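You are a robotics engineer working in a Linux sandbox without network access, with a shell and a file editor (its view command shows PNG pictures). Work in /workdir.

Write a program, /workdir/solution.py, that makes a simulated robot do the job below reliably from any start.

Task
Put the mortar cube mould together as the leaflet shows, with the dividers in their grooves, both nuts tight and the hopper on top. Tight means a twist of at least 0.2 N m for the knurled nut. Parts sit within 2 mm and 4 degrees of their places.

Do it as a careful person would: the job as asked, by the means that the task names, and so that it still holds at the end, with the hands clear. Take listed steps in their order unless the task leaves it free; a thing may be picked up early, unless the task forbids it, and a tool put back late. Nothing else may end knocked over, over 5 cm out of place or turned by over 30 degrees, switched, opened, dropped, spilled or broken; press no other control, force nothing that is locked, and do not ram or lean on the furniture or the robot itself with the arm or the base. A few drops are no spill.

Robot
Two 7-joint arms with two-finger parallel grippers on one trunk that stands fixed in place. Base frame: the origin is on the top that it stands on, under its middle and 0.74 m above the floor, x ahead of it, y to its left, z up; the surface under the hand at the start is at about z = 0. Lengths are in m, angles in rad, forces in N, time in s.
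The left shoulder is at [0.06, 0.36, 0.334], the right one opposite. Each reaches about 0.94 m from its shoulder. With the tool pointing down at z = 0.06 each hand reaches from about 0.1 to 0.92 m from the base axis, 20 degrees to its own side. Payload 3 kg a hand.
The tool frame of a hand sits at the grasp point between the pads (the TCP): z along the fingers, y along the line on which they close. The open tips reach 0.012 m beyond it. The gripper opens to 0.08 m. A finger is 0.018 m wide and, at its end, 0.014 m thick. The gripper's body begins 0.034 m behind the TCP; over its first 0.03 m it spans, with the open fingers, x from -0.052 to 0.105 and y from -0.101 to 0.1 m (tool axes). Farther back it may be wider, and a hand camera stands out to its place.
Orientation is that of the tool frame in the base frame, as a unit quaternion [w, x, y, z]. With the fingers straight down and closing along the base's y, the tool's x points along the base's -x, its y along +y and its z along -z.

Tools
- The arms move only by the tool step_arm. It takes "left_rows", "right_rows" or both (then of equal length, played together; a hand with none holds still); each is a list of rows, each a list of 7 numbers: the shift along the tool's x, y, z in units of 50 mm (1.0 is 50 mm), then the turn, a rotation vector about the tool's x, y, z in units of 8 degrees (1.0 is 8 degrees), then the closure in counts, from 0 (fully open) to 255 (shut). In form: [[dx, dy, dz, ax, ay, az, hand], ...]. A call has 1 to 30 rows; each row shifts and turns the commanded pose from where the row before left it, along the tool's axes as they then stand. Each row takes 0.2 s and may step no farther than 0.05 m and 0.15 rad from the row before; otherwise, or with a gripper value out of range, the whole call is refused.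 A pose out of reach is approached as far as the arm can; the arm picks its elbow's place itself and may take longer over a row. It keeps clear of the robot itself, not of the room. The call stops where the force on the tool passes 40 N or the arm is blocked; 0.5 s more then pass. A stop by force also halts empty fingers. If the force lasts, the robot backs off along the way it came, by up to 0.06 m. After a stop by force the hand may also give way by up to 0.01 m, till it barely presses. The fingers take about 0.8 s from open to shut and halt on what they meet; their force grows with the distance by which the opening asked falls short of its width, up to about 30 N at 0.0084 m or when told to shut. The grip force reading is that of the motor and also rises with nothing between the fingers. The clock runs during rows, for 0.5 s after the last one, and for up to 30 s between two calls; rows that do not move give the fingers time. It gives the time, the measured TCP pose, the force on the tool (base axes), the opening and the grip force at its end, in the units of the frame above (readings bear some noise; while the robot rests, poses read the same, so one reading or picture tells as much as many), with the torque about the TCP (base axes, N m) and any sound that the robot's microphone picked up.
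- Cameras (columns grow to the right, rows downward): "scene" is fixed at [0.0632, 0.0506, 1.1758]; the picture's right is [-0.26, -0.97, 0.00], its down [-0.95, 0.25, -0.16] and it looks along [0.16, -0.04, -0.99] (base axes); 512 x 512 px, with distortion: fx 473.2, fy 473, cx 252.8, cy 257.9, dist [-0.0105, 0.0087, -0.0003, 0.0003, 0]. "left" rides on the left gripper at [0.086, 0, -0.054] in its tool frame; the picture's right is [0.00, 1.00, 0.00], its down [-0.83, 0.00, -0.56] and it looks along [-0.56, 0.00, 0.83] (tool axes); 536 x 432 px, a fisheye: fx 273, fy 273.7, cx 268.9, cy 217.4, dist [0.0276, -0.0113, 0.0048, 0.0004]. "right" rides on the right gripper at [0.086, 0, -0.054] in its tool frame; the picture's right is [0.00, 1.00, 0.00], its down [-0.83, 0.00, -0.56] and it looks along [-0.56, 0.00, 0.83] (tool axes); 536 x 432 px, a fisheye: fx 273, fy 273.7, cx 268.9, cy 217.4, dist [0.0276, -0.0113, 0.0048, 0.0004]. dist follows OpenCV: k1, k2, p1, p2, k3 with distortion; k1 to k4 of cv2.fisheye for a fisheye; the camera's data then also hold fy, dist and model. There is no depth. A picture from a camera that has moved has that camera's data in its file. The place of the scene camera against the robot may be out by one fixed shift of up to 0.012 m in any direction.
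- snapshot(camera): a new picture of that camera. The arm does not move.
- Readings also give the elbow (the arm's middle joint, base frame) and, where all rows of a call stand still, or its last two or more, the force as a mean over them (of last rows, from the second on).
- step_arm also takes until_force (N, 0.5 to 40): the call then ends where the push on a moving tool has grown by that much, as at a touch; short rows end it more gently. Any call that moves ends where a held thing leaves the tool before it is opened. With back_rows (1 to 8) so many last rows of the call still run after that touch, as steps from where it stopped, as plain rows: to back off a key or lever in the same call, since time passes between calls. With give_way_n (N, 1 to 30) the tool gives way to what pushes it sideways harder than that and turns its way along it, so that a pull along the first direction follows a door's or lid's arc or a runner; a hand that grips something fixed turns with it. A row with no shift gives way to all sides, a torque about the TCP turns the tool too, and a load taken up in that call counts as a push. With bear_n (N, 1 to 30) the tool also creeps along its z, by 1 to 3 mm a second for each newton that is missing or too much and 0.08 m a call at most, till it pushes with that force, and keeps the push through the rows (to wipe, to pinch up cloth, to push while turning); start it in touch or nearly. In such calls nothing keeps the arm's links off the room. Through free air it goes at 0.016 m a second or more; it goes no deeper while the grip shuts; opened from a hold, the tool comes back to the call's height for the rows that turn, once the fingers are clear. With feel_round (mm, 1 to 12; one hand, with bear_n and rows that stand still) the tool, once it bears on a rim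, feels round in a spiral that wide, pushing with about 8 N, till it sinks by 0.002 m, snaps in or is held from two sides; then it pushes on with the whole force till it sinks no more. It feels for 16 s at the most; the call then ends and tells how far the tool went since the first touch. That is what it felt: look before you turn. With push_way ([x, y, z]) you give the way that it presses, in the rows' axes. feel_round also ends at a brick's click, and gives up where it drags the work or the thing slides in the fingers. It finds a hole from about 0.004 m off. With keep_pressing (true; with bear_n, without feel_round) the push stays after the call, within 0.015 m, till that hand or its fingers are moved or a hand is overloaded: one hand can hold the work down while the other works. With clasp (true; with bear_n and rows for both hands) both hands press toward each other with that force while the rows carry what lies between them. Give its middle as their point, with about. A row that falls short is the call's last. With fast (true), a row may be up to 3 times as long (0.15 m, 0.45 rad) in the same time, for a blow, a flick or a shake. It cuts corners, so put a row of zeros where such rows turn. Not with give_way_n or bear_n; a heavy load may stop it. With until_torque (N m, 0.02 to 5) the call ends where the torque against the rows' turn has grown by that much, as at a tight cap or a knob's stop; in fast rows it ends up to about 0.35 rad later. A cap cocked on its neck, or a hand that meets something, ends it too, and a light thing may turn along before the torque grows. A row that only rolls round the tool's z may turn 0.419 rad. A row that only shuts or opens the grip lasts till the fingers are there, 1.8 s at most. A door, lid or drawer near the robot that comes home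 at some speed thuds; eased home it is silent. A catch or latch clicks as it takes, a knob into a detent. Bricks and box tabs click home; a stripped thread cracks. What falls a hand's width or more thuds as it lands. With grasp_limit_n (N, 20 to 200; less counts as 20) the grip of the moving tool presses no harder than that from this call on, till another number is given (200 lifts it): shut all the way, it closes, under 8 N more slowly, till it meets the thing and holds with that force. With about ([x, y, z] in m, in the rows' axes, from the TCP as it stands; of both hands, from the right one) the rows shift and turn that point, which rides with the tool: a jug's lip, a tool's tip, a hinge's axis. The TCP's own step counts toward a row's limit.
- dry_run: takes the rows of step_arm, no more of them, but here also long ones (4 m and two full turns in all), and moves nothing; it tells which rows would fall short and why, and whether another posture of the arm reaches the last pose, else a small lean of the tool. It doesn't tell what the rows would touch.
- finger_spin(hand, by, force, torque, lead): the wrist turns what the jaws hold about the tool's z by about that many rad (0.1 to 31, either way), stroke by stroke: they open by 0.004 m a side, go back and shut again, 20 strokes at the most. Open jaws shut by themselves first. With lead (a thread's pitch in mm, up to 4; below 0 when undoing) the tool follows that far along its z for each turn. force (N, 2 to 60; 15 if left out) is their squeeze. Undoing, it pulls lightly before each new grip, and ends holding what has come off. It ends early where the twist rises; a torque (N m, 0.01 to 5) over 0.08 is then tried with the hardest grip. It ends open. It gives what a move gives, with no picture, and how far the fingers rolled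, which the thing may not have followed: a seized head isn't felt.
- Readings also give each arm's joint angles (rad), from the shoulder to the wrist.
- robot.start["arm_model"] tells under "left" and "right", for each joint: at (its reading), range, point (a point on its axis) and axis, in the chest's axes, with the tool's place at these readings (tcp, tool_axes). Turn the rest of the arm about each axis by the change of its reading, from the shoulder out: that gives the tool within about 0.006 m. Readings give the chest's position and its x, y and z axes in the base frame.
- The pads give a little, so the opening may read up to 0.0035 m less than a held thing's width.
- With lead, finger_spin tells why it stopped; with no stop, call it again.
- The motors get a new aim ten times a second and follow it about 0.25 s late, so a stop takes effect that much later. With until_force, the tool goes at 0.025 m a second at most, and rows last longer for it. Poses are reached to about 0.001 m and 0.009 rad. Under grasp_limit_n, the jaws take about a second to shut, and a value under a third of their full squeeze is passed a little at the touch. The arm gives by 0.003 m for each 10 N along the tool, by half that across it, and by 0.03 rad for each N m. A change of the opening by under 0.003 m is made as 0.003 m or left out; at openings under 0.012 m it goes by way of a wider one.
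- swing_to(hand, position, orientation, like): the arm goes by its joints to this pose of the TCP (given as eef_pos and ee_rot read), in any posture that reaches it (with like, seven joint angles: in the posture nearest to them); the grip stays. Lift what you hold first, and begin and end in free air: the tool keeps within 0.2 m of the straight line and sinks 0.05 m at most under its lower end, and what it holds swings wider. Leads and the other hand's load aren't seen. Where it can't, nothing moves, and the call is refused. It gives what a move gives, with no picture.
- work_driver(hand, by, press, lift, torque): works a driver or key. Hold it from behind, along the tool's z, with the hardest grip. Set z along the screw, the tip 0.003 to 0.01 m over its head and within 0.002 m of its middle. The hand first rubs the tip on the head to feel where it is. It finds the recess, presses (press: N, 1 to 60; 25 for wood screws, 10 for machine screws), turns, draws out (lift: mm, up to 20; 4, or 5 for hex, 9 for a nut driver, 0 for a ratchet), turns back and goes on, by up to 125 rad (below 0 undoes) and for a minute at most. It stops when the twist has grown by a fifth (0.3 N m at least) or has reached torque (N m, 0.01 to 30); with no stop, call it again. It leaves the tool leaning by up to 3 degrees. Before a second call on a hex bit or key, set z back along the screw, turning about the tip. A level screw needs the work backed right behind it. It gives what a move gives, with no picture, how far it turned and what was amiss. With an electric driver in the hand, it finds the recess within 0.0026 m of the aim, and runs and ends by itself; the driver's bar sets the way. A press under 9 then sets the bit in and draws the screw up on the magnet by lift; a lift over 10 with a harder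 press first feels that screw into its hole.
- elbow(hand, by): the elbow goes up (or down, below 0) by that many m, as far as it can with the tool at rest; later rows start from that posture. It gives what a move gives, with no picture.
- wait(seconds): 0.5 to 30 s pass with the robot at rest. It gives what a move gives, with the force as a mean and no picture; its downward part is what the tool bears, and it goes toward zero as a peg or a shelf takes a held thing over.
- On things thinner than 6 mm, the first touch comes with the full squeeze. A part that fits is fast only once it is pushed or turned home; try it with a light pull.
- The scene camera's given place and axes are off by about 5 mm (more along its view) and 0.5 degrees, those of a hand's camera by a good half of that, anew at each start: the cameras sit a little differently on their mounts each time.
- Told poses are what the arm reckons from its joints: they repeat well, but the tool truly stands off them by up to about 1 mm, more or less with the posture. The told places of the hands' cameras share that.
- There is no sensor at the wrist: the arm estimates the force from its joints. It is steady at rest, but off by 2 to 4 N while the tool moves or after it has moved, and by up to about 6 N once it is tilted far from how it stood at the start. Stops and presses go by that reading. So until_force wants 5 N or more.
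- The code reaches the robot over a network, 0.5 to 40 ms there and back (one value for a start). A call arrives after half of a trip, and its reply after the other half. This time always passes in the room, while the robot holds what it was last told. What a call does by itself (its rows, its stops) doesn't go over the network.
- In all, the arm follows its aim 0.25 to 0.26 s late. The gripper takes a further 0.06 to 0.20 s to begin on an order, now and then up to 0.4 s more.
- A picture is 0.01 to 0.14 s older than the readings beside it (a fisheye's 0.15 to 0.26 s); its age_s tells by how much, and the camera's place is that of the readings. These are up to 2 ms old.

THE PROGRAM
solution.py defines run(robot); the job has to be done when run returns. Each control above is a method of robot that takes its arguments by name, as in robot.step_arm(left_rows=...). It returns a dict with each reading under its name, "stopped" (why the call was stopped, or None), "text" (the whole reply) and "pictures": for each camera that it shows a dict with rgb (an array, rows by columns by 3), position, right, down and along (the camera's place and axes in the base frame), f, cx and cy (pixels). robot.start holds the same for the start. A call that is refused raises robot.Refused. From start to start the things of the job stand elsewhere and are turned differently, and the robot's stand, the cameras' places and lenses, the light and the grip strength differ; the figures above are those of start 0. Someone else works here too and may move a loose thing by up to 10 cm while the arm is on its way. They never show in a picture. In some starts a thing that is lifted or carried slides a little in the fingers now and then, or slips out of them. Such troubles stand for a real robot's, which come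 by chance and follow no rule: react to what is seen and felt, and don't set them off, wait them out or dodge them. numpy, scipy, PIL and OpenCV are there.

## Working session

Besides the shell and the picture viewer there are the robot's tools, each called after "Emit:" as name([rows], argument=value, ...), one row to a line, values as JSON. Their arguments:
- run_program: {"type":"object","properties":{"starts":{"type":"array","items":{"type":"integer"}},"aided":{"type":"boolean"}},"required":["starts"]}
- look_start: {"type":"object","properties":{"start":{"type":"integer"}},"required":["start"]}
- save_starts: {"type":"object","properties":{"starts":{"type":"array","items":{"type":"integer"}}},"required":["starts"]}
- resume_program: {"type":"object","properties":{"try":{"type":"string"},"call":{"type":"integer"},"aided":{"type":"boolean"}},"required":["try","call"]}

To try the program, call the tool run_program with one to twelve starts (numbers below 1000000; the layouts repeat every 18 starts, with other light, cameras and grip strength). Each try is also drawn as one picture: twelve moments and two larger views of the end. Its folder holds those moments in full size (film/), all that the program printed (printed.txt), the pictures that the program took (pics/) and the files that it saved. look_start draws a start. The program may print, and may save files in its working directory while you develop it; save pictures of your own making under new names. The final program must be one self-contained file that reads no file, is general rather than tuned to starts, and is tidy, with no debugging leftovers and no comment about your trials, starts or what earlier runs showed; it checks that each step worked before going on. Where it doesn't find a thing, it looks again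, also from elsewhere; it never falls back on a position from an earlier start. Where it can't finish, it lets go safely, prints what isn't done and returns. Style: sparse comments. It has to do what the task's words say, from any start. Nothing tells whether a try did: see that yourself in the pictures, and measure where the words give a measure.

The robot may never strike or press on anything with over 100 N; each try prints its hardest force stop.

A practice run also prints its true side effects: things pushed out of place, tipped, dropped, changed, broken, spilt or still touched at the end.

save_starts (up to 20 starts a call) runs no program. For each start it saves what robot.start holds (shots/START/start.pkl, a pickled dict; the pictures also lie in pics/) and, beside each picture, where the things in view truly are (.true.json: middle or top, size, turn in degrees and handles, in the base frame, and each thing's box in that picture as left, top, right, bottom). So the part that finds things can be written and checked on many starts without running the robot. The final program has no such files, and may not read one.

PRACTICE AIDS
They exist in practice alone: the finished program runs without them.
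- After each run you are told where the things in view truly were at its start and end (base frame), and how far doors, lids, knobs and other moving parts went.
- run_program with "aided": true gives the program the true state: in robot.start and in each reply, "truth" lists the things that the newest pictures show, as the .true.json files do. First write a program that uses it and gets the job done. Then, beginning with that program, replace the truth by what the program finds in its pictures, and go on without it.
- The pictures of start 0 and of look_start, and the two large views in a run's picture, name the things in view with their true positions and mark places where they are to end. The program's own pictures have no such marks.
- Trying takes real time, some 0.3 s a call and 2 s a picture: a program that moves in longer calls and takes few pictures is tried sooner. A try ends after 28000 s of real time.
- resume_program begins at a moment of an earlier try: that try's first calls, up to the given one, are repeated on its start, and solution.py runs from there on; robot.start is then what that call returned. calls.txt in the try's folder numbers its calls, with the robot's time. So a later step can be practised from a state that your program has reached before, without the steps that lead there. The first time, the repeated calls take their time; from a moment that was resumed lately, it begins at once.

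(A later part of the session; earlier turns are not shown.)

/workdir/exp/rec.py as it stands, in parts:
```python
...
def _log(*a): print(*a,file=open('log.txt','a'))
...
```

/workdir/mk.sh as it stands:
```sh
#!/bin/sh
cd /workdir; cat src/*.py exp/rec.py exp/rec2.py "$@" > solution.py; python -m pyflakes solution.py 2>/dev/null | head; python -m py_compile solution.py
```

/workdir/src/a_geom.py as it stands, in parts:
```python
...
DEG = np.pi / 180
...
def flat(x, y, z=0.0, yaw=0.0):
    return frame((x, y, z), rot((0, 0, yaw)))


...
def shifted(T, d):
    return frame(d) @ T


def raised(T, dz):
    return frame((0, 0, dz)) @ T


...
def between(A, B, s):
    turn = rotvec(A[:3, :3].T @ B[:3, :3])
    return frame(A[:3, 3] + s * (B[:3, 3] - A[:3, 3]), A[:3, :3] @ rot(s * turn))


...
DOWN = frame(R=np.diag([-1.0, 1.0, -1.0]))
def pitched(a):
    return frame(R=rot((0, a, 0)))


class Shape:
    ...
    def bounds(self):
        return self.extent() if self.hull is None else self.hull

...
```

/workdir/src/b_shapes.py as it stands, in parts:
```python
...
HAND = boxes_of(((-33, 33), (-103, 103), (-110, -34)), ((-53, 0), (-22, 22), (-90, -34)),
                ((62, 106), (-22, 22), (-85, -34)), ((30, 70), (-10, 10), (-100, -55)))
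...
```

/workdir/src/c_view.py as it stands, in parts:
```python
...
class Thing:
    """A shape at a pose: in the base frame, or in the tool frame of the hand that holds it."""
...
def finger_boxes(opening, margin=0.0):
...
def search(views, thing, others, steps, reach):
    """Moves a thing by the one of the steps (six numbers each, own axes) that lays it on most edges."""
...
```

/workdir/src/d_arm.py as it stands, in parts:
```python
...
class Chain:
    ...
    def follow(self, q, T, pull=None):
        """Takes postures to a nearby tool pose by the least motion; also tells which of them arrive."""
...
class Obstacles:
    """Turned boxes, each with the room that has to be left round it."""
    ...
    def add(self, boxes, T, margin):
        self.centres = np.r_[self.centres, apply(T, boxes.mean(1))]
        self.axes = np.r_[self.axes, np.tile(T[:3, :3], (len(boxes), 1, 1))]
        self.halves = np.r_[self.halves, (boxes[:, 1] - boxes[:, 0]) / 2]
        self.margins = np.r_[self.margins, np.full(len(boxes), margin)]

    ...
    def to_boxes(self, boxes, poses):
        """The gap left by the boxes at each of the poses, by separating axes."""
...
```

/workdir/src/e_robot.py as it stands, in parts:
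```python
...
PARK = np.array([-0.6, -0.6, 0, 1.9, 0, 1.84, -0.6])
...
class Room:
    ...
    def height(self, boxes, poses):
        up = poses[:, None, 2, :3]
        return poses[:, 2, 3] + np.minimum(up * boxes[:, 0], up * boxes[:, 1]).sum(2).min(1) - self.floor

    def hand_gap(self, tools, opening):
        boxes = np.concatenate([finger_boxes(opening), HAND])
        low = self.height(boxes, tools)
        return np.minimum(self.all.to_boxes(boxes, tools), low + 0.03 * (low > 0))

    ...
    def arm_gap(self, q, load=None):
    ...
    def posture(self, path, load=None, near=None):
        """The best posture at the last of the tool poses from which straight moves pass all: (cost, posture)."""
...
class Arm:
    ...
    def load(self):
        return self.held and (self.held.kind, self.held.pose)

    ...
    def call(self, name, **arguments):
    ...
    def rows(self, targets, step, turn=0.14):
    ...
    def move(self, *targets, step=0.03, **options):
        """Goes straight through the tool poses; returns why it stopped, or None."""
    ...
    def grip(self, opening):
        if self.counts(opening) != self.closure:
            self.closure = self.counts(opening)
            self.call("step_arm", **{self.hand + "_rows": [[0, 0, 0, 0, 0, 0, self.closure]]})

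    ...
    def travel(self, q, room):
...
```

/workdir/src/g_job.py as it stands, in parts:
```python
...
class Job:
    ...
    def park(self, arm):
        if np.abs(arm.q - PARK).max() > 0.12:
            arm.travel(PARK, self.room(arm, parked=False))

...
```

View /workdir/start0/pics/000_scene.png

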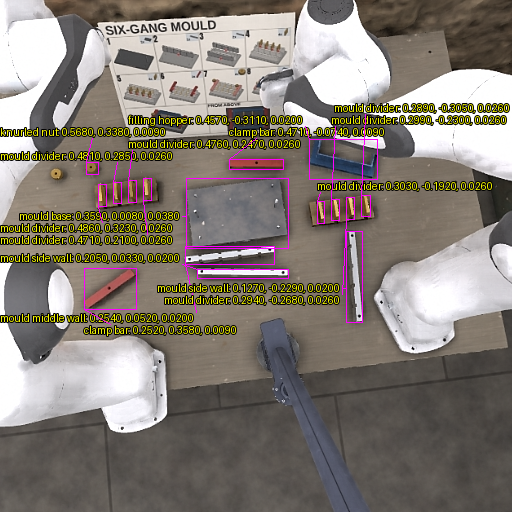

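```bash
cd /workdir && cat exp/t_plan.py tmp/top.py tmp/cal.py tmp/see.py tmp/dbg2.py tmp/dbg3.py; ls runs; ls runs/010_start19 | head -20; cat runs/010_start19/*.txt | tail -60 | cut -c1-260
```

```text
exec(open('/workdir/exp/dev.py').read())
def scene(n):
    tr,ts=pickle.load(open(f'/workdir/tmp/scene{n}.pkl','rb')); T=truth_of(n); out=[]
    for k,p in ts:
        t=Thing(k,p)
        if 'wall' in k:
            u=min(T,key=lambda u:np.hypot(*(u.xy-t.xy))); t=Thing(u.kind,p)
        out.append(t)
    return out
if __name__=='__main__':
  for n in map(int,sys.argv[1:]):
    arms=fake_arms(n); things=scene(n); base=[t for t in things if t.kind=='base'][0]; t0=time.time(); line=f'{n}:'
    for a in arms.values():
        a.readings[a.hand+'_joint angles']=list(PARK); a.readings[a.hand+'_eef_pos']=list(a.chain.tools(PARK)[0][:3,3])
    for kind,seats in STEPS:
        P=PARTS[kind]; line+=f' | {kind[:3]}'
        for s in seats:
            best=(np.inf,)
            for t in [t for t in things if t.kind==kind and t.seat is None]:
                rooms={h:Room(a,[u for u in things if u is not t]) for h,a in arms.items()}
                for gc,g in P.grasps:
                    for h in HANDS:
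                        if gc>=best[0]-.2: continue
                        r=Reach(rooms[h],kind,t.pose,g,HOVER)
                        if gc+r.cost>=best[0]: continue
                        for tw in (P.twins if kind!='nut' else [flat(0,0,0,a) for a in np.arange(4)*np.pi/2]):
                            r2=Reach(rooms[h],kind,base.pose@s@tw,g,P.mouth+.04)
                            if gc+r.cost+r2.cost<best[0]: best=(gc+r.cost+r2.cost,t,h,g,tw,r,r2)
            if len(best)==1:
                t=[t for t in things if t.kind==kind and t.seat is None][0]; line+=f' NONE{t.xy}'; t.pose=base.pose@s; t.seat=s; continue
            c,t,h,g,tw,r,r2=best; pit=round(np.arcsin(-g[2,0]*-1)/DEG)
            line+=f' {h[0].upper()}{c:.1f}'+(f'p{pit}' if pit else '')+('o' if abs(g[0,3])>.01 else '')+('f' if abs(r.q[4])>1.5 or abs(r2.q[4])>1.5 else '')
            t.pose=base.pose@s@tw; t.seat=s
    print(line,f'{time.time()-t0:.0f}s',flush=True)
exec(open('/workdir/exp/t_plan.py').read().split("if __name__")[0])
S=260
def top(things,title=''):
    im=np.full((int(.95*S),int(1.5*S),3),255,np.uint8)
    def draw(boxes,T,c,fill=False):
        for b in boxes:
            P=apply(T,[(b[0,0],b[0,1],0),(b[1,0],b[0,1],0),(b[1,0],b[1,1],0),(b[0,0],b[1,1],0)])
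            uv=np.rint(np.c_[.75-P[:,1],.8-P[:,0]]*S*8).astype(np.int32)
            (cv2.fillPoly(im,[uv],c,cv2.LINE_AA,3) if fill else cv2.polylines(im,[uv],True,c,1,cv2.LINE_AA,3))
    for t in things: draw(t.shape.extent(),t.pose,{'middle wall':(0,0,0),'side wall':(200,0,200),'base':(0,150,0),'leaflet':(200,200,0),'clamp bar':(0,0,255),'hopper':(255,0,0)}.get(t.kind,(0,160,200)),'wall' in t.kind)
    draw(MAST[:3],np.eye(4),(128,)*3)
    for y in(.36,-.36): draw(PEDESTAL,flat(.06,y),(128,)*3)
    cv2.putText(im,title,(4,14),0,.5,(0,0,0)); im[:,-1]=im[-1]=0
    return im
if __name__=='__main__':
    sheet([top(scene(int(n)),n) for n in sys.argv[1:]],4)
exec(open("/workdir/tmp/dbg3.py").read().rsplit("if __name__",1)[0])
def worst(a,q,oq=PARK):
    b=a.chain.balls(q)[0]; o=a.other.chain.balls(oq)[0]
    def pair(A,B,ia,ib):
        g=np.linalg.norm(A[ia][:,None,:3]-B[ib][None,:,:3],axis=2)-A[ia][:,None,3]-B[ib][None,:,3]
        i,j=np.unravel_index(np.argmin(g),g.shape); return f'{g[i,j]*1e3:.0f}(L{LINK[ia[i]]}#{ia[i]}-L{LINK[ib[j]]}#{ib[j]})'
    I=np.arange(len(LINK)); m=Obstacles(); m.add(MAST,np.eye(4),0)
    mg=[m.to_balls(b[None,[k]])[0] for k in I]; k=np.argmin(mg[:26]); k2=26+np.argmin(mg[26:])
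    return f'own arm {pair(b,b,I[21:26],I[LINK<=2])} own hand {pair(b,b,I[26:],I[LINK<=2])} | other arm {pair(b,o,I[7:26],I)} hand {pair(b,o,I[26:],I)} | mast {mg[k]*1e3:.0f}#{k} hand {mg[k2]*1e3:.0f}#{k2}'
if __name__=='__main__':
    job=Job(Fake(2)); L,R=job.arms; setq(L,PARK); setq(R,PARK)
    print('26',worst(L,np.array([1.90,-0.04,-0.42,2.86,-2.71,-0.38,-2.14])))
    room=Room(R,[],.12)
    for line in open(glob.glob('/workdir/runs/007*/probe.txt')[0]):
        w=line.replace('(','').replace(')','').replace(',','').split()
        cx,cy,yaw,d,z,r=float(w[0]),float(w[1]),float(w[3]),float(w[5]),float(w[7]),w[11]
        if r=='None': continue
        via,r0={0:((.28,-.05),.22),.36:((.3,.16),.3),-.36:((.36,-.3),.34)}[cy]
        c,q=room.posture([flat(*via,.2,yaw*DEG)@DOWN]); setq(R,q); u=np.array([np.cos(d*DEG),np.sin(d*DEG)])
        P=lambda r,z: flat(cx+r*u[0],cy+r*u[1],z,yaw*DEG)@DOWN
        slide(R,P(r0,.16),P(r0,z),P(float(r),z))
        if yaw!=-90: print(cy,yaw,d,z,r,worst(R,R.q),f'slack {R.chain.slack(R.q).min():.2f}', line[line.find('(row'):][5:50].split(':')[-1].strip()[:28])
# see.py run scale cols n n n ... : snapshots with the world model laid over
exec(open('/workdir/exp/dev.py').read())
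def world(run,n,arms):
    tr,ts=pickle.load(open(f'{run}/w{n:03d}.pkl','rb')); out=[]
    for h in arms: arms[h].trim[:],arms[h].bench[:]=tr[h]
    for k,p,h,s in ts:
        t=Thing(k,p); t.seat=s; t.hand=h and arms[h]; out.append(t)
    return out
if __name__=='__main__':
    run=glob.glob('/workdir/runs/'+sys.argv[1])[0]; arms=fake_arms(int(run.split('start')[1])); ims=[]
    for n in map(int,sys.argv[4:]):
        things=world(run,n,arms); v=load(f'{run}/s{n:03d}.pkl',arms)
        ims.append(overlay(v,[t for t in things if not t.hand or t.hand.hand==v.hand],float(sys.argv[2])))
    sheet(ims,int(sys.argv[3]))
import sys; a=sys.argv; sys.argv=a[:1]
exec(open('/workdir/exp/t_plan.py').read())
n=int(a[1]); xy=np.array([float(a[2]),float(a[3])])
arms=fake_arms(n); things=scene(n)
t=min([t for t in things if t.kind!='rack'],key=lambda t:np.hypot(*(t.xy-xy))); print(t.kind,t.xy,yaw_of(t.pose)/DEG)
res=[]
for h,b in arms.items():
  for pq in (PARK,PARK+[-1.0,0,0,0,0,0,0]):
    room=Room(b,[u for u in things if u is not t],0,pq)
    for x in (-95,-80,-65,-45,-20,0,20,45,65,80,95):
        for yaw in (0,180):
            for p in (-45,-32,-20,-10,0,10,20,32,45,55):
                T=t.pose@flat(x*MM,0,.034,yaw*DEG)@DOWN@pitched(p*DEG)
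                hg=room.hand_gap(T[None],.024)[0]
                if hg<-.015: continue
                q=b.chain.postures(T)
                if not len(q): continue
                g=room.arm_gap(q); i=np.argmax(g)
                res.append((min(hg,g[i]),h,pq[0],x,yaw,p,hg,g[i],q[i]))
res.sort(key=lambda r:-r[0])
np.set_printoptions(precision=2)
for r in res[:8]: print(f'{r[0]*1e3:.0f}',*r[1:6],f'hand {r[6]*1e3:.0f} arm {r[7]*1e3:.0f}',r[8])
for r in [r for r in res if abs(r[3])<=45 and abs(r[5])<=20][:3]: print('   easy',f'{r[0]*1e3:.0f}',*r[1:6],f'hand {r[6]*1e3:.0f} arm {r[7]*1e3:.0f}',r[8])
exec(open("/workdir/exp/t_job.py").read().rsplit("if __name__",1)[0])
def built(n,upto):
    job=Job(Fake(n)); job.things=scene(n); job.floor=0
    for a in job.arms: setq(a,PARK)
    for kind,seats in STEPS[:upto]:
        for s in seats:
            t=[t for t in job.all(kind) if t.seat is None][0]; t.seat=s; t.pose=job.base.pose@s
    return job
if __name__=='__main__':
  for n in (1,3):
    job=built(n,2); print(n,job.base.xy,yaw_of(job.base.pose)/DEG,job.all('leaflet')[0].xy,yaw_of(job.all('leaflet')[0].pose)/DEG)
    for s in STEPS[3][1]:
        for a in job.arms:
            room=job.room(a); line=f'{(job.base.pose@s)[:2,3]} {a.hand:5} '
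            for c,g in PARTS['divider'].grasps:
                T=job.base.pose@s@g; line+=f' {room.hand_gap(T[None],.02)[0]*1e3:.0f}/{Reach(room,"divider",job.base.pose@s,g,.075).cost:.1f}'
            print(line)
  job=built(4,5); print(job.base.xy,yaw_of(job.base.pose)/DEG)
  for s in STEPS[5][1]:
    for a in job.arms:
        room=job.room(a); line=f'{(job.base.pose@s)[:2,3]} {a.hand:5} '
        for c,g in PARTS['nut'].grasps:
            T=job.base.pose@s@g; q=a.chain.postures(T); line+=f' {room.hand_gap(T[None],.036)[0]*1e3:.0f}/{room.arm_gap(q).max()*1e3 if len(q) else np.nan:.0f}/{Reach(room,"nut",job.base.pose@s,g,.05).cost:.1f}'
        print(line)
002_start0
003_start0
004_start0
005_start0
005_start1
005_start2
005_start3
005_start4
005_start5
006_start10
006_start11
006_start12
006_start13
006_start14
006_start15
006_start16
006_start17
006_start6
006_start7
006_start8
006_start9
007_start2
008_start20
009_start12
009_start14
009_start16
009_start5
010_start18
010_start19
010_start21
010_start22
010_start23
010_start26
010_start33
010_start34
011_start21
012_start21
c56.pkl
c83.pkl
c99.pkl
calls.txt
film
film.png
log.txt
pics
printed.txt
s000.pkl
s001.pkl
s002.pkl
s003.pkl
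s004.pkl
s005.pkl
s006.pkl
s007.pkl
s008.pkl
s009.pkl
s010.pkl
c73 106s swing_to l n=0  p=[479.8 176.0 96.8] F=[-0.8 -1.1 -3.0] Tz=0.05 w=0.0138 J=[1.18 0.33 -0.67 2.42 -0.17 0.65 -0.90] dq=0.04
c74 107s wait l n=0 seconds=0.5 p=[479.7 175.7 96.7] F=[-0.8 -1.1 -3.0] Tz=0.05 w=0.0138
snap s020 left
# feel middle wall [-0.0 -0.4 0.4][0.1 0.5 0.0] [0.93 705.70]
c76 109s step_arm l n=5 until_force=9 p=[479.7 175.9 46.7] F=[-1.4 -0.4 -1.9] Tz=0.24 w=0.0138
c77 110s wait l n=0 seconds=0.5 p=[479.6 176.0 46.8] F=[-1.0 -0.1 -2.4] Tz=0.24 w=0.0138
snap s021 left
# feel middle wall [-0.4 -0.2 0.5][0.2 0.8 -0.0] [0.97 681.66]
c79 112s step_arm l n=2 until_force=9 p=[479.6 176.0 35.8] F=[-1.3 0.1 -2.6] Tz=0.08 w=0.0138 | stopped in row 2 (left hand): touch
c80 113s step_arm l n=1  p=[479.6 175.9 35.8] F=[-1.3 0.0 -0.2] Tz=0.08 w=0.036
c81 114s step_arm l n=3  p=[479.6 176.1 96.3] F=[-0.8 -1.9 -0.6] Tz=0.01 w=0.036
c82 115s wait l n=0 seconds=0.5 p=[479.8 176.1 96.0] F=[-1.0 -1.7 -0.7] Tz=-0.01 w=0.036
snap s022 left
# confirm middle wall True [479.9 239.9 0.0][-0.0 0.0 90.1] [0.97 905.03]
## c83 plan middle wall left 0.5 from [480 240] grasp [0 0] pitch 10 seat [0 0] cpu 0
c84 117s swing_to l n=0  p=[464.4 181.2 107.2] F=[-1.0 -1.1 0.1] Tz=0.03 w=0.036 J=[0.60 0.19 -0.17 2.48 0.01 0.64 -0.09] dq=0.02
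c85 120s swing_to l n=0  p=[479.5 239.9 120.4] F=[-2.0 0.4 0.9] Tz=0.18 w=0.036 J=[-0.37 0.11 0.62 2.63 0.28 0.39 1.56] dq=0.05
c86 121s wait l n=0 seconds=0.5 p=[479.5 239.8 120.3] F=[-1.9 0.5 0.8] Tz=0.18 w=0.036
snap s023 left
# confirm middle wall True [479.4 240.4 0.0][-0.0 0.0 90.1] [0.97 868.19]
c88 124s step_arm l n=3 until_force=9 p=[479.0 240.3 60.4] F=[-0.8 0.9 -1.1] Tz=0.23 w=0.036
c89 125s wait l n=0 seconds=0.5 p=[479.1 240.2 60.3] F=[-0.7 1.0 -1.2] Tz=0.22 w=0.036
snap s024 left
# confirm middle wall True [479.4 240.4 0.0][-0.0 0.0 90.0] [0.93 847.98]
c91 127s step_arm l n=1 until_force=9 p=[478.9 240.2 35.7] F=[-0.8 0.2 -0.8] Tz=0.3 w=0.036
c92 128s wait l n=0 seconds=0.5 p=[478.9 240.4 35.8] F=[-0.9 0.2 -0.9] Tz=0.3 w=0.036
snap s025 left
# confirm middle wall True [479.3 240.3 0.0][-0.0 0.0 90.0] [0.96 687.88]
c94 129s step_arm l n=1  p=[478.8 240.3 35.9] F=[-0.7 0.7 0.1] Tz=0.2 w=0.0138
c95 130s wait l n=0 seconds=0.5 p=[478.7 240.5 35.8] F=[-0.6 1.5 0.3] Tz=0.15 w=0.0138
snap s026 left
# feel middle wall [-0.2 0.4 0.3][-0.1 -0.2 -0.2] [0.91 622.13]
c97 131s step_arm l n=3  p=[478.6 240.0 120.2] F=[-1.0 -0.3 -4.5] Tz=0.06 w=0.0138
c98 133s swing_to l n=0  p=[451.6 148.0 141.0] F=[-1.5 0.4 -3.5] Tz=0.07 w=0.0138 J=[0.07 0.07 0.40 2.56 0.15 0.56 0.88] dq=0.00
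c99 135s swing_to l n=0  p=[348.5 3.8 147.8] F=[-2.6 -0.1 -0.7] Tz=0.07 w=0.0 J=[1.01 0.12 -0.10 2.43 -0.12 0.74 -0.46] dq=0.03 | stopped (left hand): the held thing left the tool; the commanded pose is now the measured one
!! Traceback (most recent call last):
  File "solution.py", line 1679, in run
    try: _run(robot)
         ~~~~^^^^^^^
  File "solution.py", line 1609, in run
    job.assemble()
    ~~~~~~~~~~~~^^
  File "solution.py", line 1603, in assemble
    self.put_in(plan)
    ~~~~~~~~~~~^^^^^^
  File "solution.py", line 1570, in put_in
    self.go(arm, plan.put.q)
    ~~~~~~~^^^^^^^^^^^^^^^^^
  File "solution.py", line 1404, in go
    arm.travel(q, self.room(arm, parked=False))
    ~~~~~~~~~~^^^^^^^^^^^^^^^^^^^^^^^^^^^^^^^^^
  File "solution.py", line 1201, in travel
    self.swing(posture)
    ~~~~~~~~~~^^^^^^^^^
  File "solution.py", line 1192, in swing
    raise Trouble(f"the {self.hand} arm was stopped: {reply['stopped']}")
<run_path>.Trouble: the left arm was stopped: stopped (left hand): the held thing left the tool; the commanded pose is now the measured one

## c99 end
FAILED Trouble('the left arm was stopped: stopped (left hand): the held thing left the tool; the commanded pose is now the measured one')
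```

```bash
cd /workdir && export OMP_NUM_THREADS=1 && python tmp/top.py 0 1 2 3 4 5 7 8 9 10 11 12 13 14 15 16 17 && cat runs/010_start19/printed.txt | head -30; cat runs/010_start22/log.txt | tail -40 | cut -c1-220
```

```text
FAILED Trouble('the left arm was stopped: stopped (left hand): the held thing left the tool; the commanded pose is now the measured one')
c209 267s step_arm r n=1  p=[352.2 237.8 96.5] F=[0.5 -0.3 1.5] Tz=-0.02 w=0.0075
c210 268s wait r n=0 seconds=0.5 p=[352.2 237.8 96.5] F=[0.5 -0.3 1.6] Tz=-0.02 w=0.0075
snap s057 right
# feel divider [1.8 -0.3 -0.5][-0.3 2.2 -0.0] [0.81 315.22]
# sight [0.83 3729.70] [302.3 295.0 0.0][-0.1 -0.4 149.7] seat off [-0.0 0.0 0.0][-0.0 0.0 -0.0]
# part in seat frame [0.1 -0.3 45.2][0.0 -0.1 -0.4]
c212 269s step_arm r n=4 until_force=7 p=[351.7 236.8 95.3] F=[0.2 -2.7 -1.9] Tz=0.03 w=0.0075 | stopped in row 3 (right hand): touch
c213 270s wait r n=0 seconds=0.5 p=[352.1 236.7 96.2] F=[0.8 -1.7 -2.0] Tz=-0.01 w=0.0075
snap s058 right
# feel divider [1.0 -0.5 -0.5][-0.3 3.2 -0.1] [0.81 316.86]
# sight [0.78 3623.08] [302.5 295.2 -0.1][0.0 -0.3 149.7] seat off [-0.0 0.0 0.0][-0.0 0.0 -0.1]
# part in seat frame [0.7 -0.0 45.1][0.1 0.7 -0.4]
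c215 271s step_arm r n=1  p=[353.5 238.4 96.5] F=[0.0 -1.5 0.5] Tz=-0.05 w=0.0075
c216 272s wait r n=0 seconds=0.5 p=[353.4 238.3 96.4] F=[0.7 -0.3 1.3] Tz=-0.01 w=0.0075
snap s059 right
# feel divider [1.0 -0.4 -0.5][-0.3 3.5 -0.1] [0.80 317.00]
# sight [0.88 3742.39] [302.4 295.1 0.2][-0.0 -0.3 149.7] seat off [-0.1 0.0 0.0][0.0 -0.0 -0.1]
# part in seat frame [-1.8 0.2 44.9][-0.3 1.6 0.3]
c218 274s step_arm r n=4 until_force=7 p=[353.3 238.4 96.7] F=[-0.2 -2.4 -0.3] Tz=0.04 w=0.0075 | stopped in row 4 (right hand): touch
c219 275s wait r n=0 seconds=0.5 p=[353.4 238.5 96.7] F=[-0.1 -2.0 -1.2] Tz=0.04 w=0.0075
snap s060 right
# feel divider [1.3 -0.7 -0.5][-0.2 3.5 -0.1] [0.78 317.79]
# sight [0.81 3775.88] [302.2 295.1 0.2][-0.2 -0.3 149.6] seat off [-0.1 0.0 0.0][0.0 -0.0 -0.2]
# part in seat frame [-1.4 0.1 45.1][-0.4 0.8 0.4]
c221 276s step_arm r n=1  p=[352.9 238.2 97.0] F=[1.8 -0.1 3.6] Tz=-0.13 w=0.0075
!! Traceback (most recent call last):
  File "solution.py", line 1679, in run
    try: _run(robot)
         ~~~~^^^^^^^
  File "solution.py", line 1609, in run
    job.assemble()
    ~~~~~~~~~~~~^^
  File "solution.py", line 1603, in assemble
    self.put_in(plan)
    ~~~~~~~~~~~^^^^^^
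  File "solution.py", line 1583, in put_in
    raise Trouble(f"the {thing.kind} does not go in")
<run_path>.Trouble: the divider does not go in

## c221 end
```

View /workdir/tmp/m.png

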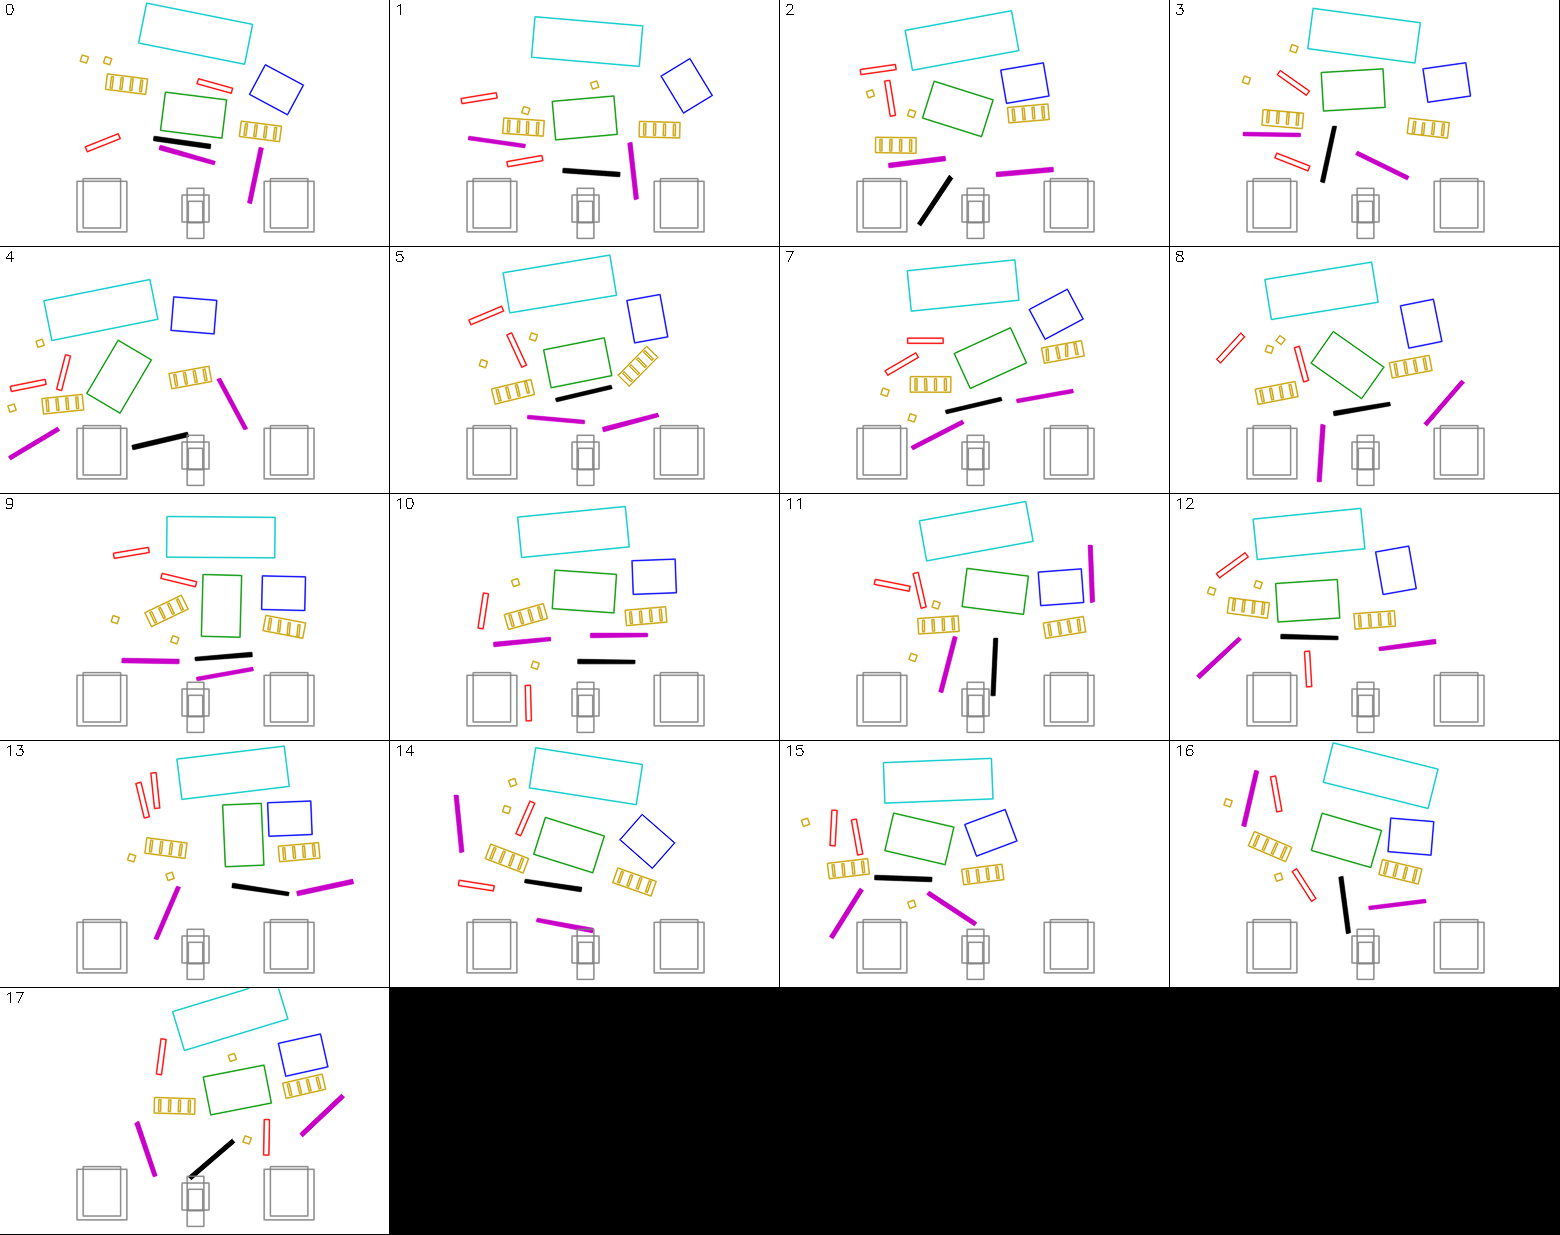

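```bash
cd /workdir && export OMP_NUM_THREADS=1 && python tmp/cal.py; cat exp/e5.py; head -c 1500 runs/007_start2/probe.txt; tail -5 runs/010_start18/log.txt | cut -c1-400; grep -n "REFUSED" runs/010_start18/log.txt | cut -c1-500; grep -n "short\|reach" runs/010_start26/log.txt | cut -c1-600 | head
```

```text
26 own arm 77(L6#23-L1#6) own hand 26(L7#26-L1#3) | other arm 283(L6#22-L2#8) hand 340(L7#28-L2#8) | mast 34#22 hand 31#28
0.0 0.0 30.0 0.034 0.097 own arm 196(L5#21-L2#8) own hand 220(L7#26-L0#0) | other arm 152(L6#23-L2#8) hand 124(L7#28-L0#0) | mast -38#21 hand -36#26 slack 0.38 the arm would meet the robot
0.0 0.0 30.0 0.1 0.074 own arm 167(L5#21-L2#8) own hand 222(L7#26-L0#0) | other arm 158(L6#23-L2#8) hand 152(L7#28-L0#0) | mast -31#21 hand -25#31 slack 0.30 the arm would meet the robot
0.0 0.0 0.0 0.034 0.132 own arm 163(L5#21-L2#8) own hand 181(L7#26-L0#0) | other arm 200(L6#23-L2#8) hand 181(L7#28-L0#0) | mast 4#21 hand -30#29 slack 0.25 the arm would meet the robot
0.0 0.0 0.0 0.1 0.111 own arm 140(L5#21-L2#8) own hand 192(L7#26-L0#0) | other arm 192(L6#23-L2#8) hand 188(L7#28-L2#8) | mast -7#21 hand -30#29 slack 0.20 the arm would meet the robot
0.0 90.0 30.0 0.034 0.113 own arm 208(L5#21-L2#8) own hand 226(L7#29-L0#0) | other arm 144(L6#23-L2#8) hand 178(L7#27-L0#0) | mast -48#21 hand -38#28 slack 0.41 the arm would meet the robot
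0.0 90.0 30.0 0.1 0.089 own arm 178(L5#21-L2#8) own hand 226(L7#29-L0#0) | other arm 149(L6#23-L2#8) hand 194(L7#30-L2#8) | mast -39#21 hand -26#28 slack 0.33 the arm would meet the robot
0.0 90.0 0.0 0.034 0.132 own arm 166(L5#21-L1#4) own hand 178(L7#29-L0#0) | other arm 200(L6#23-L2#8) hand 239(L7#27-L0#0) | mast 1#21 hand -41#28 slack 0.25 the arm would meet the robot
0.0 90.0 0.0 0.1 0.108 own arm 142(L5#21-L2#8) own hand 188(L7#29-L0#0) | other arm 192(L6#23-L2#8) hand 234(L7#27-L2#8) | mast -6#21 hand -32#28 slack 0.20 the arm would meet the robot
0.36 0.0 -20.0 0.034 0.205 own arm 420(L5#21-L2#10) own hand 492(L7#26-L0#0) | other arm 21(L5#21-L2#8) hand 27(L7#29-L0#0) | mast 55#13 hand 215#26 slack 0.76 the arm would meet the robot
0.36 0.0 -20.0 0.1 0.193 own arm 416(L5#21-L2#10) own hand 495(L7#30-L2#10) | other arm -19(L5#21-L2#8) hand 29(L7#29-L1#3) | mast 60#13 hand 211#26 slack 0.74 the arm would meet the robot
0.36 0.0 -55.0 0.034 0.194 own arm 347(L5#21-L2#10) own hand 384(L7#26-L0#0) | other arm 29(L6#23-L2#8) hand 30(L7#28-L0#0) | mast 38#20 hand 94#26 slack 0.64 the arm would meet the other
0.36 0.0 -55.0 0.1 0.19 own arm 343(L5#21-L2#10) own hand 396(L7#26-L0#0) | other arm 10(L6#23-L2#8) hand 38(L7#28-L1#3) | mast 39#19 hand 97#26 slack 0.64 the arm would meet the other
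0.36 0.0 -90.0 0.034 0.281 own arm 223(L5#21-L2#8) own hand 249(L7#26-L0#0) | other arm 125(L6#23-L2#8) hand 93(L7#28-L0#0) | mast -57#21 hand -41#26 slack 0.33 the arm would meet the robot
0.36 0.0 -90.0 0.1 0.201 own arm 292(L5#21-L2#8) own hand 340(L7#26-L0#0) | other arm 39(L6#23-L2#8) hand 31(L7#28-L1#3) | mast -39#20 hand 19#26 slack 0.40 the arm would meet the robot
0.36 90.0 -20.0 0.034 0.198 own arm 422(L5#21-L2#10) own hand 490(L7#29-L0#0) | other arm 14(L5#21-L2#8) hand 22(L7#28-L0#0) | mast 42#13 hand 213#29 slack 0.91 the arm would meet the robot
0.36 90.0 -20.0 0.1 0.198 own arm 418(L5#21-L2#10) own hand 497(L7#29-L0#0) | other arm -20(L5#21-L2#8) hand 34(L7#28-L1#3) | mast 53#13 hand 213#29 slack 1.04 the arm would meet the robot
0.36 90.0 -55.0 0.034 0.186 own arm 354(L5#21-L2#10) own hand 387(L7#29-L0#0) | other arm 22(L6#23-L2#8) hand 41(L7#28-L0#0) | mast 44#20 hand 97#29 slack 0.95 the arm would meet the other
0.36 90.0 -55.0 0.1 0.19 own arm 345(L5#21-L2#10) own hand 393(L7#29-L0#0) | other arm 10(L6#23-L2#8) hand 60(L7#28-L1#3) | mast 36#19 hand 97#29 slack 0.91 the arm would meet the other
0.36 90.0 -90.0 0.034 0.17 own arm 329(L5#21-L2#10) own hand 356(L7#29-L0#0) | other arm 25(L6#23-L2#8) hand 44(L7#27-L0#0) | mast -25#19 hand 24#29 slack 0.85 the arm would meet the other
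0.36 90.0 -90.0 0.1 0.18 own arm 316(L5#21-L2#9) own hand 356(L7#29-L0#0) | other arm 18(L6#23-L2#8) hand 70(L7#27-L1#3) | mast -40#19 hand 35#29 slack 0.78 the arm would meet the other
-0.36 0.0 0.0 0.034 0.218 own arm 88(L5#21-L2#8) own hand 133(L7#29-L0#0) | other arm 467(L3#13-L3#13) hand 578(L7#28-L2#8) | mast 209#8 hand 349#28 slack 0.00 the arm would meet the robot
-0.36 0.0 0.0 0.1 0.266 own arm 96(L5#21-L2#8) own hand 144(L7#29-L1#3) | other arm 455(L3#13-L3#13) hand 569(L7#28-L2#8) | mast 206#8 hand 358#28 slack 0.00 the arm would meet the robot
-0.36 0.0 45.0 0.034 0.186 own arm 8(L5#21-L1#6) own hand 144(L7#30-L1#6) | other arm 386(L3#13-L3#13) hand 361(L7#28-L2#8) | mast 185#13 hand 151#29 slack 0.00 the arm would meet the robot
-0.36 0.0 45.0 0.1 0.254 own arm 88(L6#22-L2#8) own hand 169(L7#26-L1#4) | other arm 318(L5#21-L2#8) hand 315(L7#28-L2#8) | mast 108#21 hand 126#29 slack 0.00 joint 4 at its end (1 is at 
-0.36 90.0 0.0 0.034 0.21 own arm 82(L5#21-L2#8) own hand 144(L7#28-L0#0) | other arm 465(L3#13-L3#13) hand 620(L7#28-L2#8) | mast 211#8 hand 358#28 slack 0.00 the arm would meet the robot
-0.36 90.0 0.0 0.1 0.266 own arm 96(L5#21-L2#8) own hand 146(L7#28-L1#3) | other arm 457(L3#13-L3#13) hand 610(L7#28-L2#8) | mast 206#8 hand 363#28 slack 0.00 the arm would meet the robot
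-0.36 90.0 45.0 0.034 0.178 own arm -1(L5#21-L1#6) own hand 165(L7#28-L0#0) | other arm 395(L3#13-L3#13) hand 409(L7#28-L2#8) | mast 189#13 hand 155#28 slack 0.00 the arm would meet the robot
-0.36 90.0 45.0 0.1 0.254 own arm 89(L6#22-L2#8) own hand 173(L7#28-L1#4) | other arm 320(L5#21-L2#8) hand 361(L7#28-L2#8) | mast 109#21 hand 128#28 slack 0.00 joint 4 at its end (1 is at 
import re
def probe(a,T0,way,step,n=27):
    up=raised(T0,max(0,.16-T0[2,3]))
    def row(A,B):
        s=inv(A)@B; return [*map(float,s[:3,3]/.05),*map(float,rotvec(s)/(8*DEG)),a.closure]
    Ts=[a.aim,up,T0]+[shifted(T0,way*step*(k+1)) for k in range(n)]
    txt=a.robot.dry_run(**{a.hand+'_rows':[row(A,B) for A,B in zip(Ts,Ts[1:])]})['text']
    m=re.search(r'row (\d+)',txt)
    return (int(m.group(1)) if m and 'short' in txt else None),txt
def run(robot):
    rd=dict(robot.start); arms=[Arm(robot,rd,h) for h in HANDS]; arms[0].other,arms[1].other=arms[1],arms[0]
    for a in arms: a.move(raised(a.aim,max(0,.36-a.aim[2,3])))
    for a in arms: a.travel(PARK,Room(a,[],0.27))
    a=arms[1]; room=Room(a,[],.12); a.grip(.03)
    out=open('probe.txt','w')
    for (cx,cy),via,r0,dirs in (((0,0),(.28,-.05),.22,(30,0,-45,-90)),((.06,.36),(.3,.16),.30,(-20,-55,-90)),((.06,-.36),(.36,-.3),.34,(0,45,80))):
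      for yaw in (0,90,-90):
        c,q=room.posture([flat(*via,.2,yaw*DEG)@DOWN],near=a.q); a.travel(q,room)
        if cx==0 or yaw==0: a.look()
        for d in dirs:
          for z in (.034,.10):
            u=np.array([np.cos(d*DEG),np.sin(d*DEG),0]); T=flat(cx+r0*u[0],cy+r0*u[1],z,yaw*DEG)@DOWN
            k,txt=probe(a,T,-u,.008)
            r=None
            if k and k>2:
                r=r0-(k-3)*.008; T=flat(cx+(r+.004)*u[0],cy+(r+.004)*u[1],z,yaw*DEG)@DOWN
                k,txt=probe(a,T,-u,.001,16); r=r+.004-(k-3)*.001 if k else None
            print((cx,cy),'yaw',yaw,'dir',d,'z',z,'last ok r',r and round(r,3),k,txt[:170].replace('\n',' '),file=out,flush=True)
(0, 0) yaw 0 dir 30 z 0.034 last ok r 0.097 2 right hand would fall short: row 2, 3, 4, 5, 6, 7, 8, 9, 10, 11, 12, 13, 14, 15, 16, 17, 18 (row 2: the arm would meet the robot's body; short by 0.104 m and 0.0 rad; no 
(0, 0) yaw 0 dir 30 z 0.1 last ok r 0.074 1 right hand would fall short: row 1, 2, 3, 4, 5, 6, 7, 8, 9, 10, 11, 12, 13, 14, 15, 16, 17, 18 (row 1: the arm would meet the robot's body; short by 0.037 m and 0.0 rad; 
(0, 0) yaw 0 dir 0 z 0.034 last ok r 0.132 15 right hand would fall short: row 15, 16, 17, 18 (row 15: the arm would meet the robot's body; short by 0.004 m and 0.0 rad; no clear posture reaches the last pose from he
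(0, 0) yaw 0 dir 0 z 0.1 last ok r 0.111 12 right hand would fall short: row 12, 13, 14, 15, 16, 17, 18 (row 12: the arm would meet the robot's body; short by 0.003 m and 0.0 rad; no clear posture reaches the last 
(0, 0) yaw 0 dir -45 z 0.034 last ok r None 1 right hand would fall short: row 1, 2, 3, 4, 5, 6, 7, 8, 12, 15, 16, 17, 18, 19, 20, 21, 22, 23, 24, 25, 26, 27, 28, 29 (row 1: joint 2, 4 at its end (1 is at the shoulde
(0, 0) yaw 0 dir -45 z 0.1 last ok r None 1 right hand would fall short: row 1, 2, 3, 4, 5, 6, 7, 8, 9, 10, 14, 23, 24, 25, 26, 27, 28, 29 (row 1: joint 2, 4 at its end (1 is at the shoulder); short by 0.031 m and 
(0, 0) yaw 0 dir -90 z 0.034 last ok r None 1 right hand would fall short: row 1, 2, 3, 4, 5, 6, 7, 8, 9, 10, 11, 12, 13, 14, 15, 16, 17, 18, 19, 20, 21, 22, 23, 24, 25, 26, 27, 28, 29 (row 1: joint 2, 4   File "solution.py", line 1142, in call
    raise Trouble(f"the {self.hand} arm refused: {refusal}") from None
<run_path>.Trouble: the left arm refused: it found no way there; nothing moved

## c126 end
166:!! REFUSED swing_to the left arm refused: it found no way there; nothing moved
154:c123 172s step_arm l n=2 until_force=9 p=[8.3 171.0 118.0] F=[-0.1 0.7 1.2] Tz=0.03 w=0.0359 | left hand out of reach, approached as far as the arm can: row 1 (row 1: the arm would meet the robot's body; short by 0.029 m and 0.0 rad)
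158:c126 174s step_arm l n=3 until_force=9 p=[8.3 171.0 117.9] F=[0.0 0.7 1.3] Tz=0.02 w=0.0359 | left hand out of reach, approached as far as the arm can: row 1 (row 1: the arm would meet the robot's body; short by 0.028 m and 0.0 rad)
```

```bash
cd /workdir && cat > exp/e7.py <<'EOF'

def run(robot):
    import os,re,time
    n=int(os.getcwd().split('start')[-1]) if 'start' in os.getcwd() else 13
    job=Job(robot); job.things=[Thing(k,p) for k,p in _pk.load(open(f'/workdir/tmp/scene{n%18}.pkl','rb'))[1]]
    for a in job.arms: a.move(raised(a.aim,max(0,.36-a.aim[2,3])))
    job.floor=0
    for a in job.arms: job.park(a)
    rng=np.random.default_rng(n); data=[]; t0=time.time()
    stuff=Obstacles()
    for t in job.things: stuff.add(t.shape.bounds(),t.pose,.008)
    for block in range(8):
        a=job.arms[block%2]; side=np.sign(a.chain.shoulder[1]); job.park(a); job.park(a.other)
        oq=PARK+[(0,0,-.9,-.9,-1.7,-1.7,.35,.35)[block],0,0,0,0,0,0]
        try: a.other.travel(oq,job.room(a.other,parked=False))
        except Trouble: pass
        done=0
        for _ in range(3000):
            if done>=12 or time.time()-t0>1500: break
            c=np.array([(0,0),(.06,side*.36),(.06,-side*.36)][done%3]); ang=rng.uniform(-2,2); u=np.array([np.cos(ang),np.sin(ang),0]); r=rng.uniform(.14,.27)
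            T=flat(*(c+r*u[:2]),rng.choice([.03,.03,.05,.09]),rng.uniform(-np.pi,np.pi))@DOWN@pitched(rng.choice([0,0,0,10,20,32,45,-20])*DEG)
            room=job.room(a,parked=False); E=shifted(T,-.07*u)
            boxes=np.concatenate([finger_boxes(.03),HAND]); tools=np.array([T,between(T,E,.5),E])
            if stuff.to_boxes(boxes,tools).min()<0 or room.height(boxes,tools).min()<.006 or room.hand_gap(T[None],.03)[0]<.015: continue
            cost,q=room.posture([T,raised(T,.08)],near=a.q)
            if q is None: continue
            q0=a.chain.follow(q,T)[0]; q1,ok=a.chain.follow(q0,between(T,E,.5)); q1,ok=a.chain.follow(q1,E)
            if room.arm_gap(q0)[0]<.02 or not ok[0] or room.arm_gap(q1)[0]>-.015: continue
            try:
                a.grip(.03); a.travel(q,room); a.move(T); back=[a.aim]; qs=[a.q]
                for k in range(7):
                    rp=a.call('step_arm',**{a.hand+'_rows':a.rows([shifted(T,-.01*(k+1)*u)],.03)},until_force=10); a.aim=shifted(T,-.01*(k+1)*u); qs.append(a.q)
                    m=re.search(r'\(row \d+: ([^;]*);',rp['text'])
                    if rp['stopped'] or m: a.aim=a.pose; break
                data.append(dict(hand=a.hand,qs=qs,oq=a.other.q,why=m and m.group(1),stopped=rp['stopped'],T=T,u=u,tool=a.pose)); _pk.dump(data,open('probe.pkl','wb'))
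                a.move(T,raised(T,.08)); done+=1
            except Trouble as e:
                _log('!!',e); a.aim=a.pose
    print(len(data),'probes')
EOF
./mk.sh exp/e7.py; grep -n "ulimit\|cwd" runs/012_start21/printed.txt | head -3
```

```text
(no output)
```

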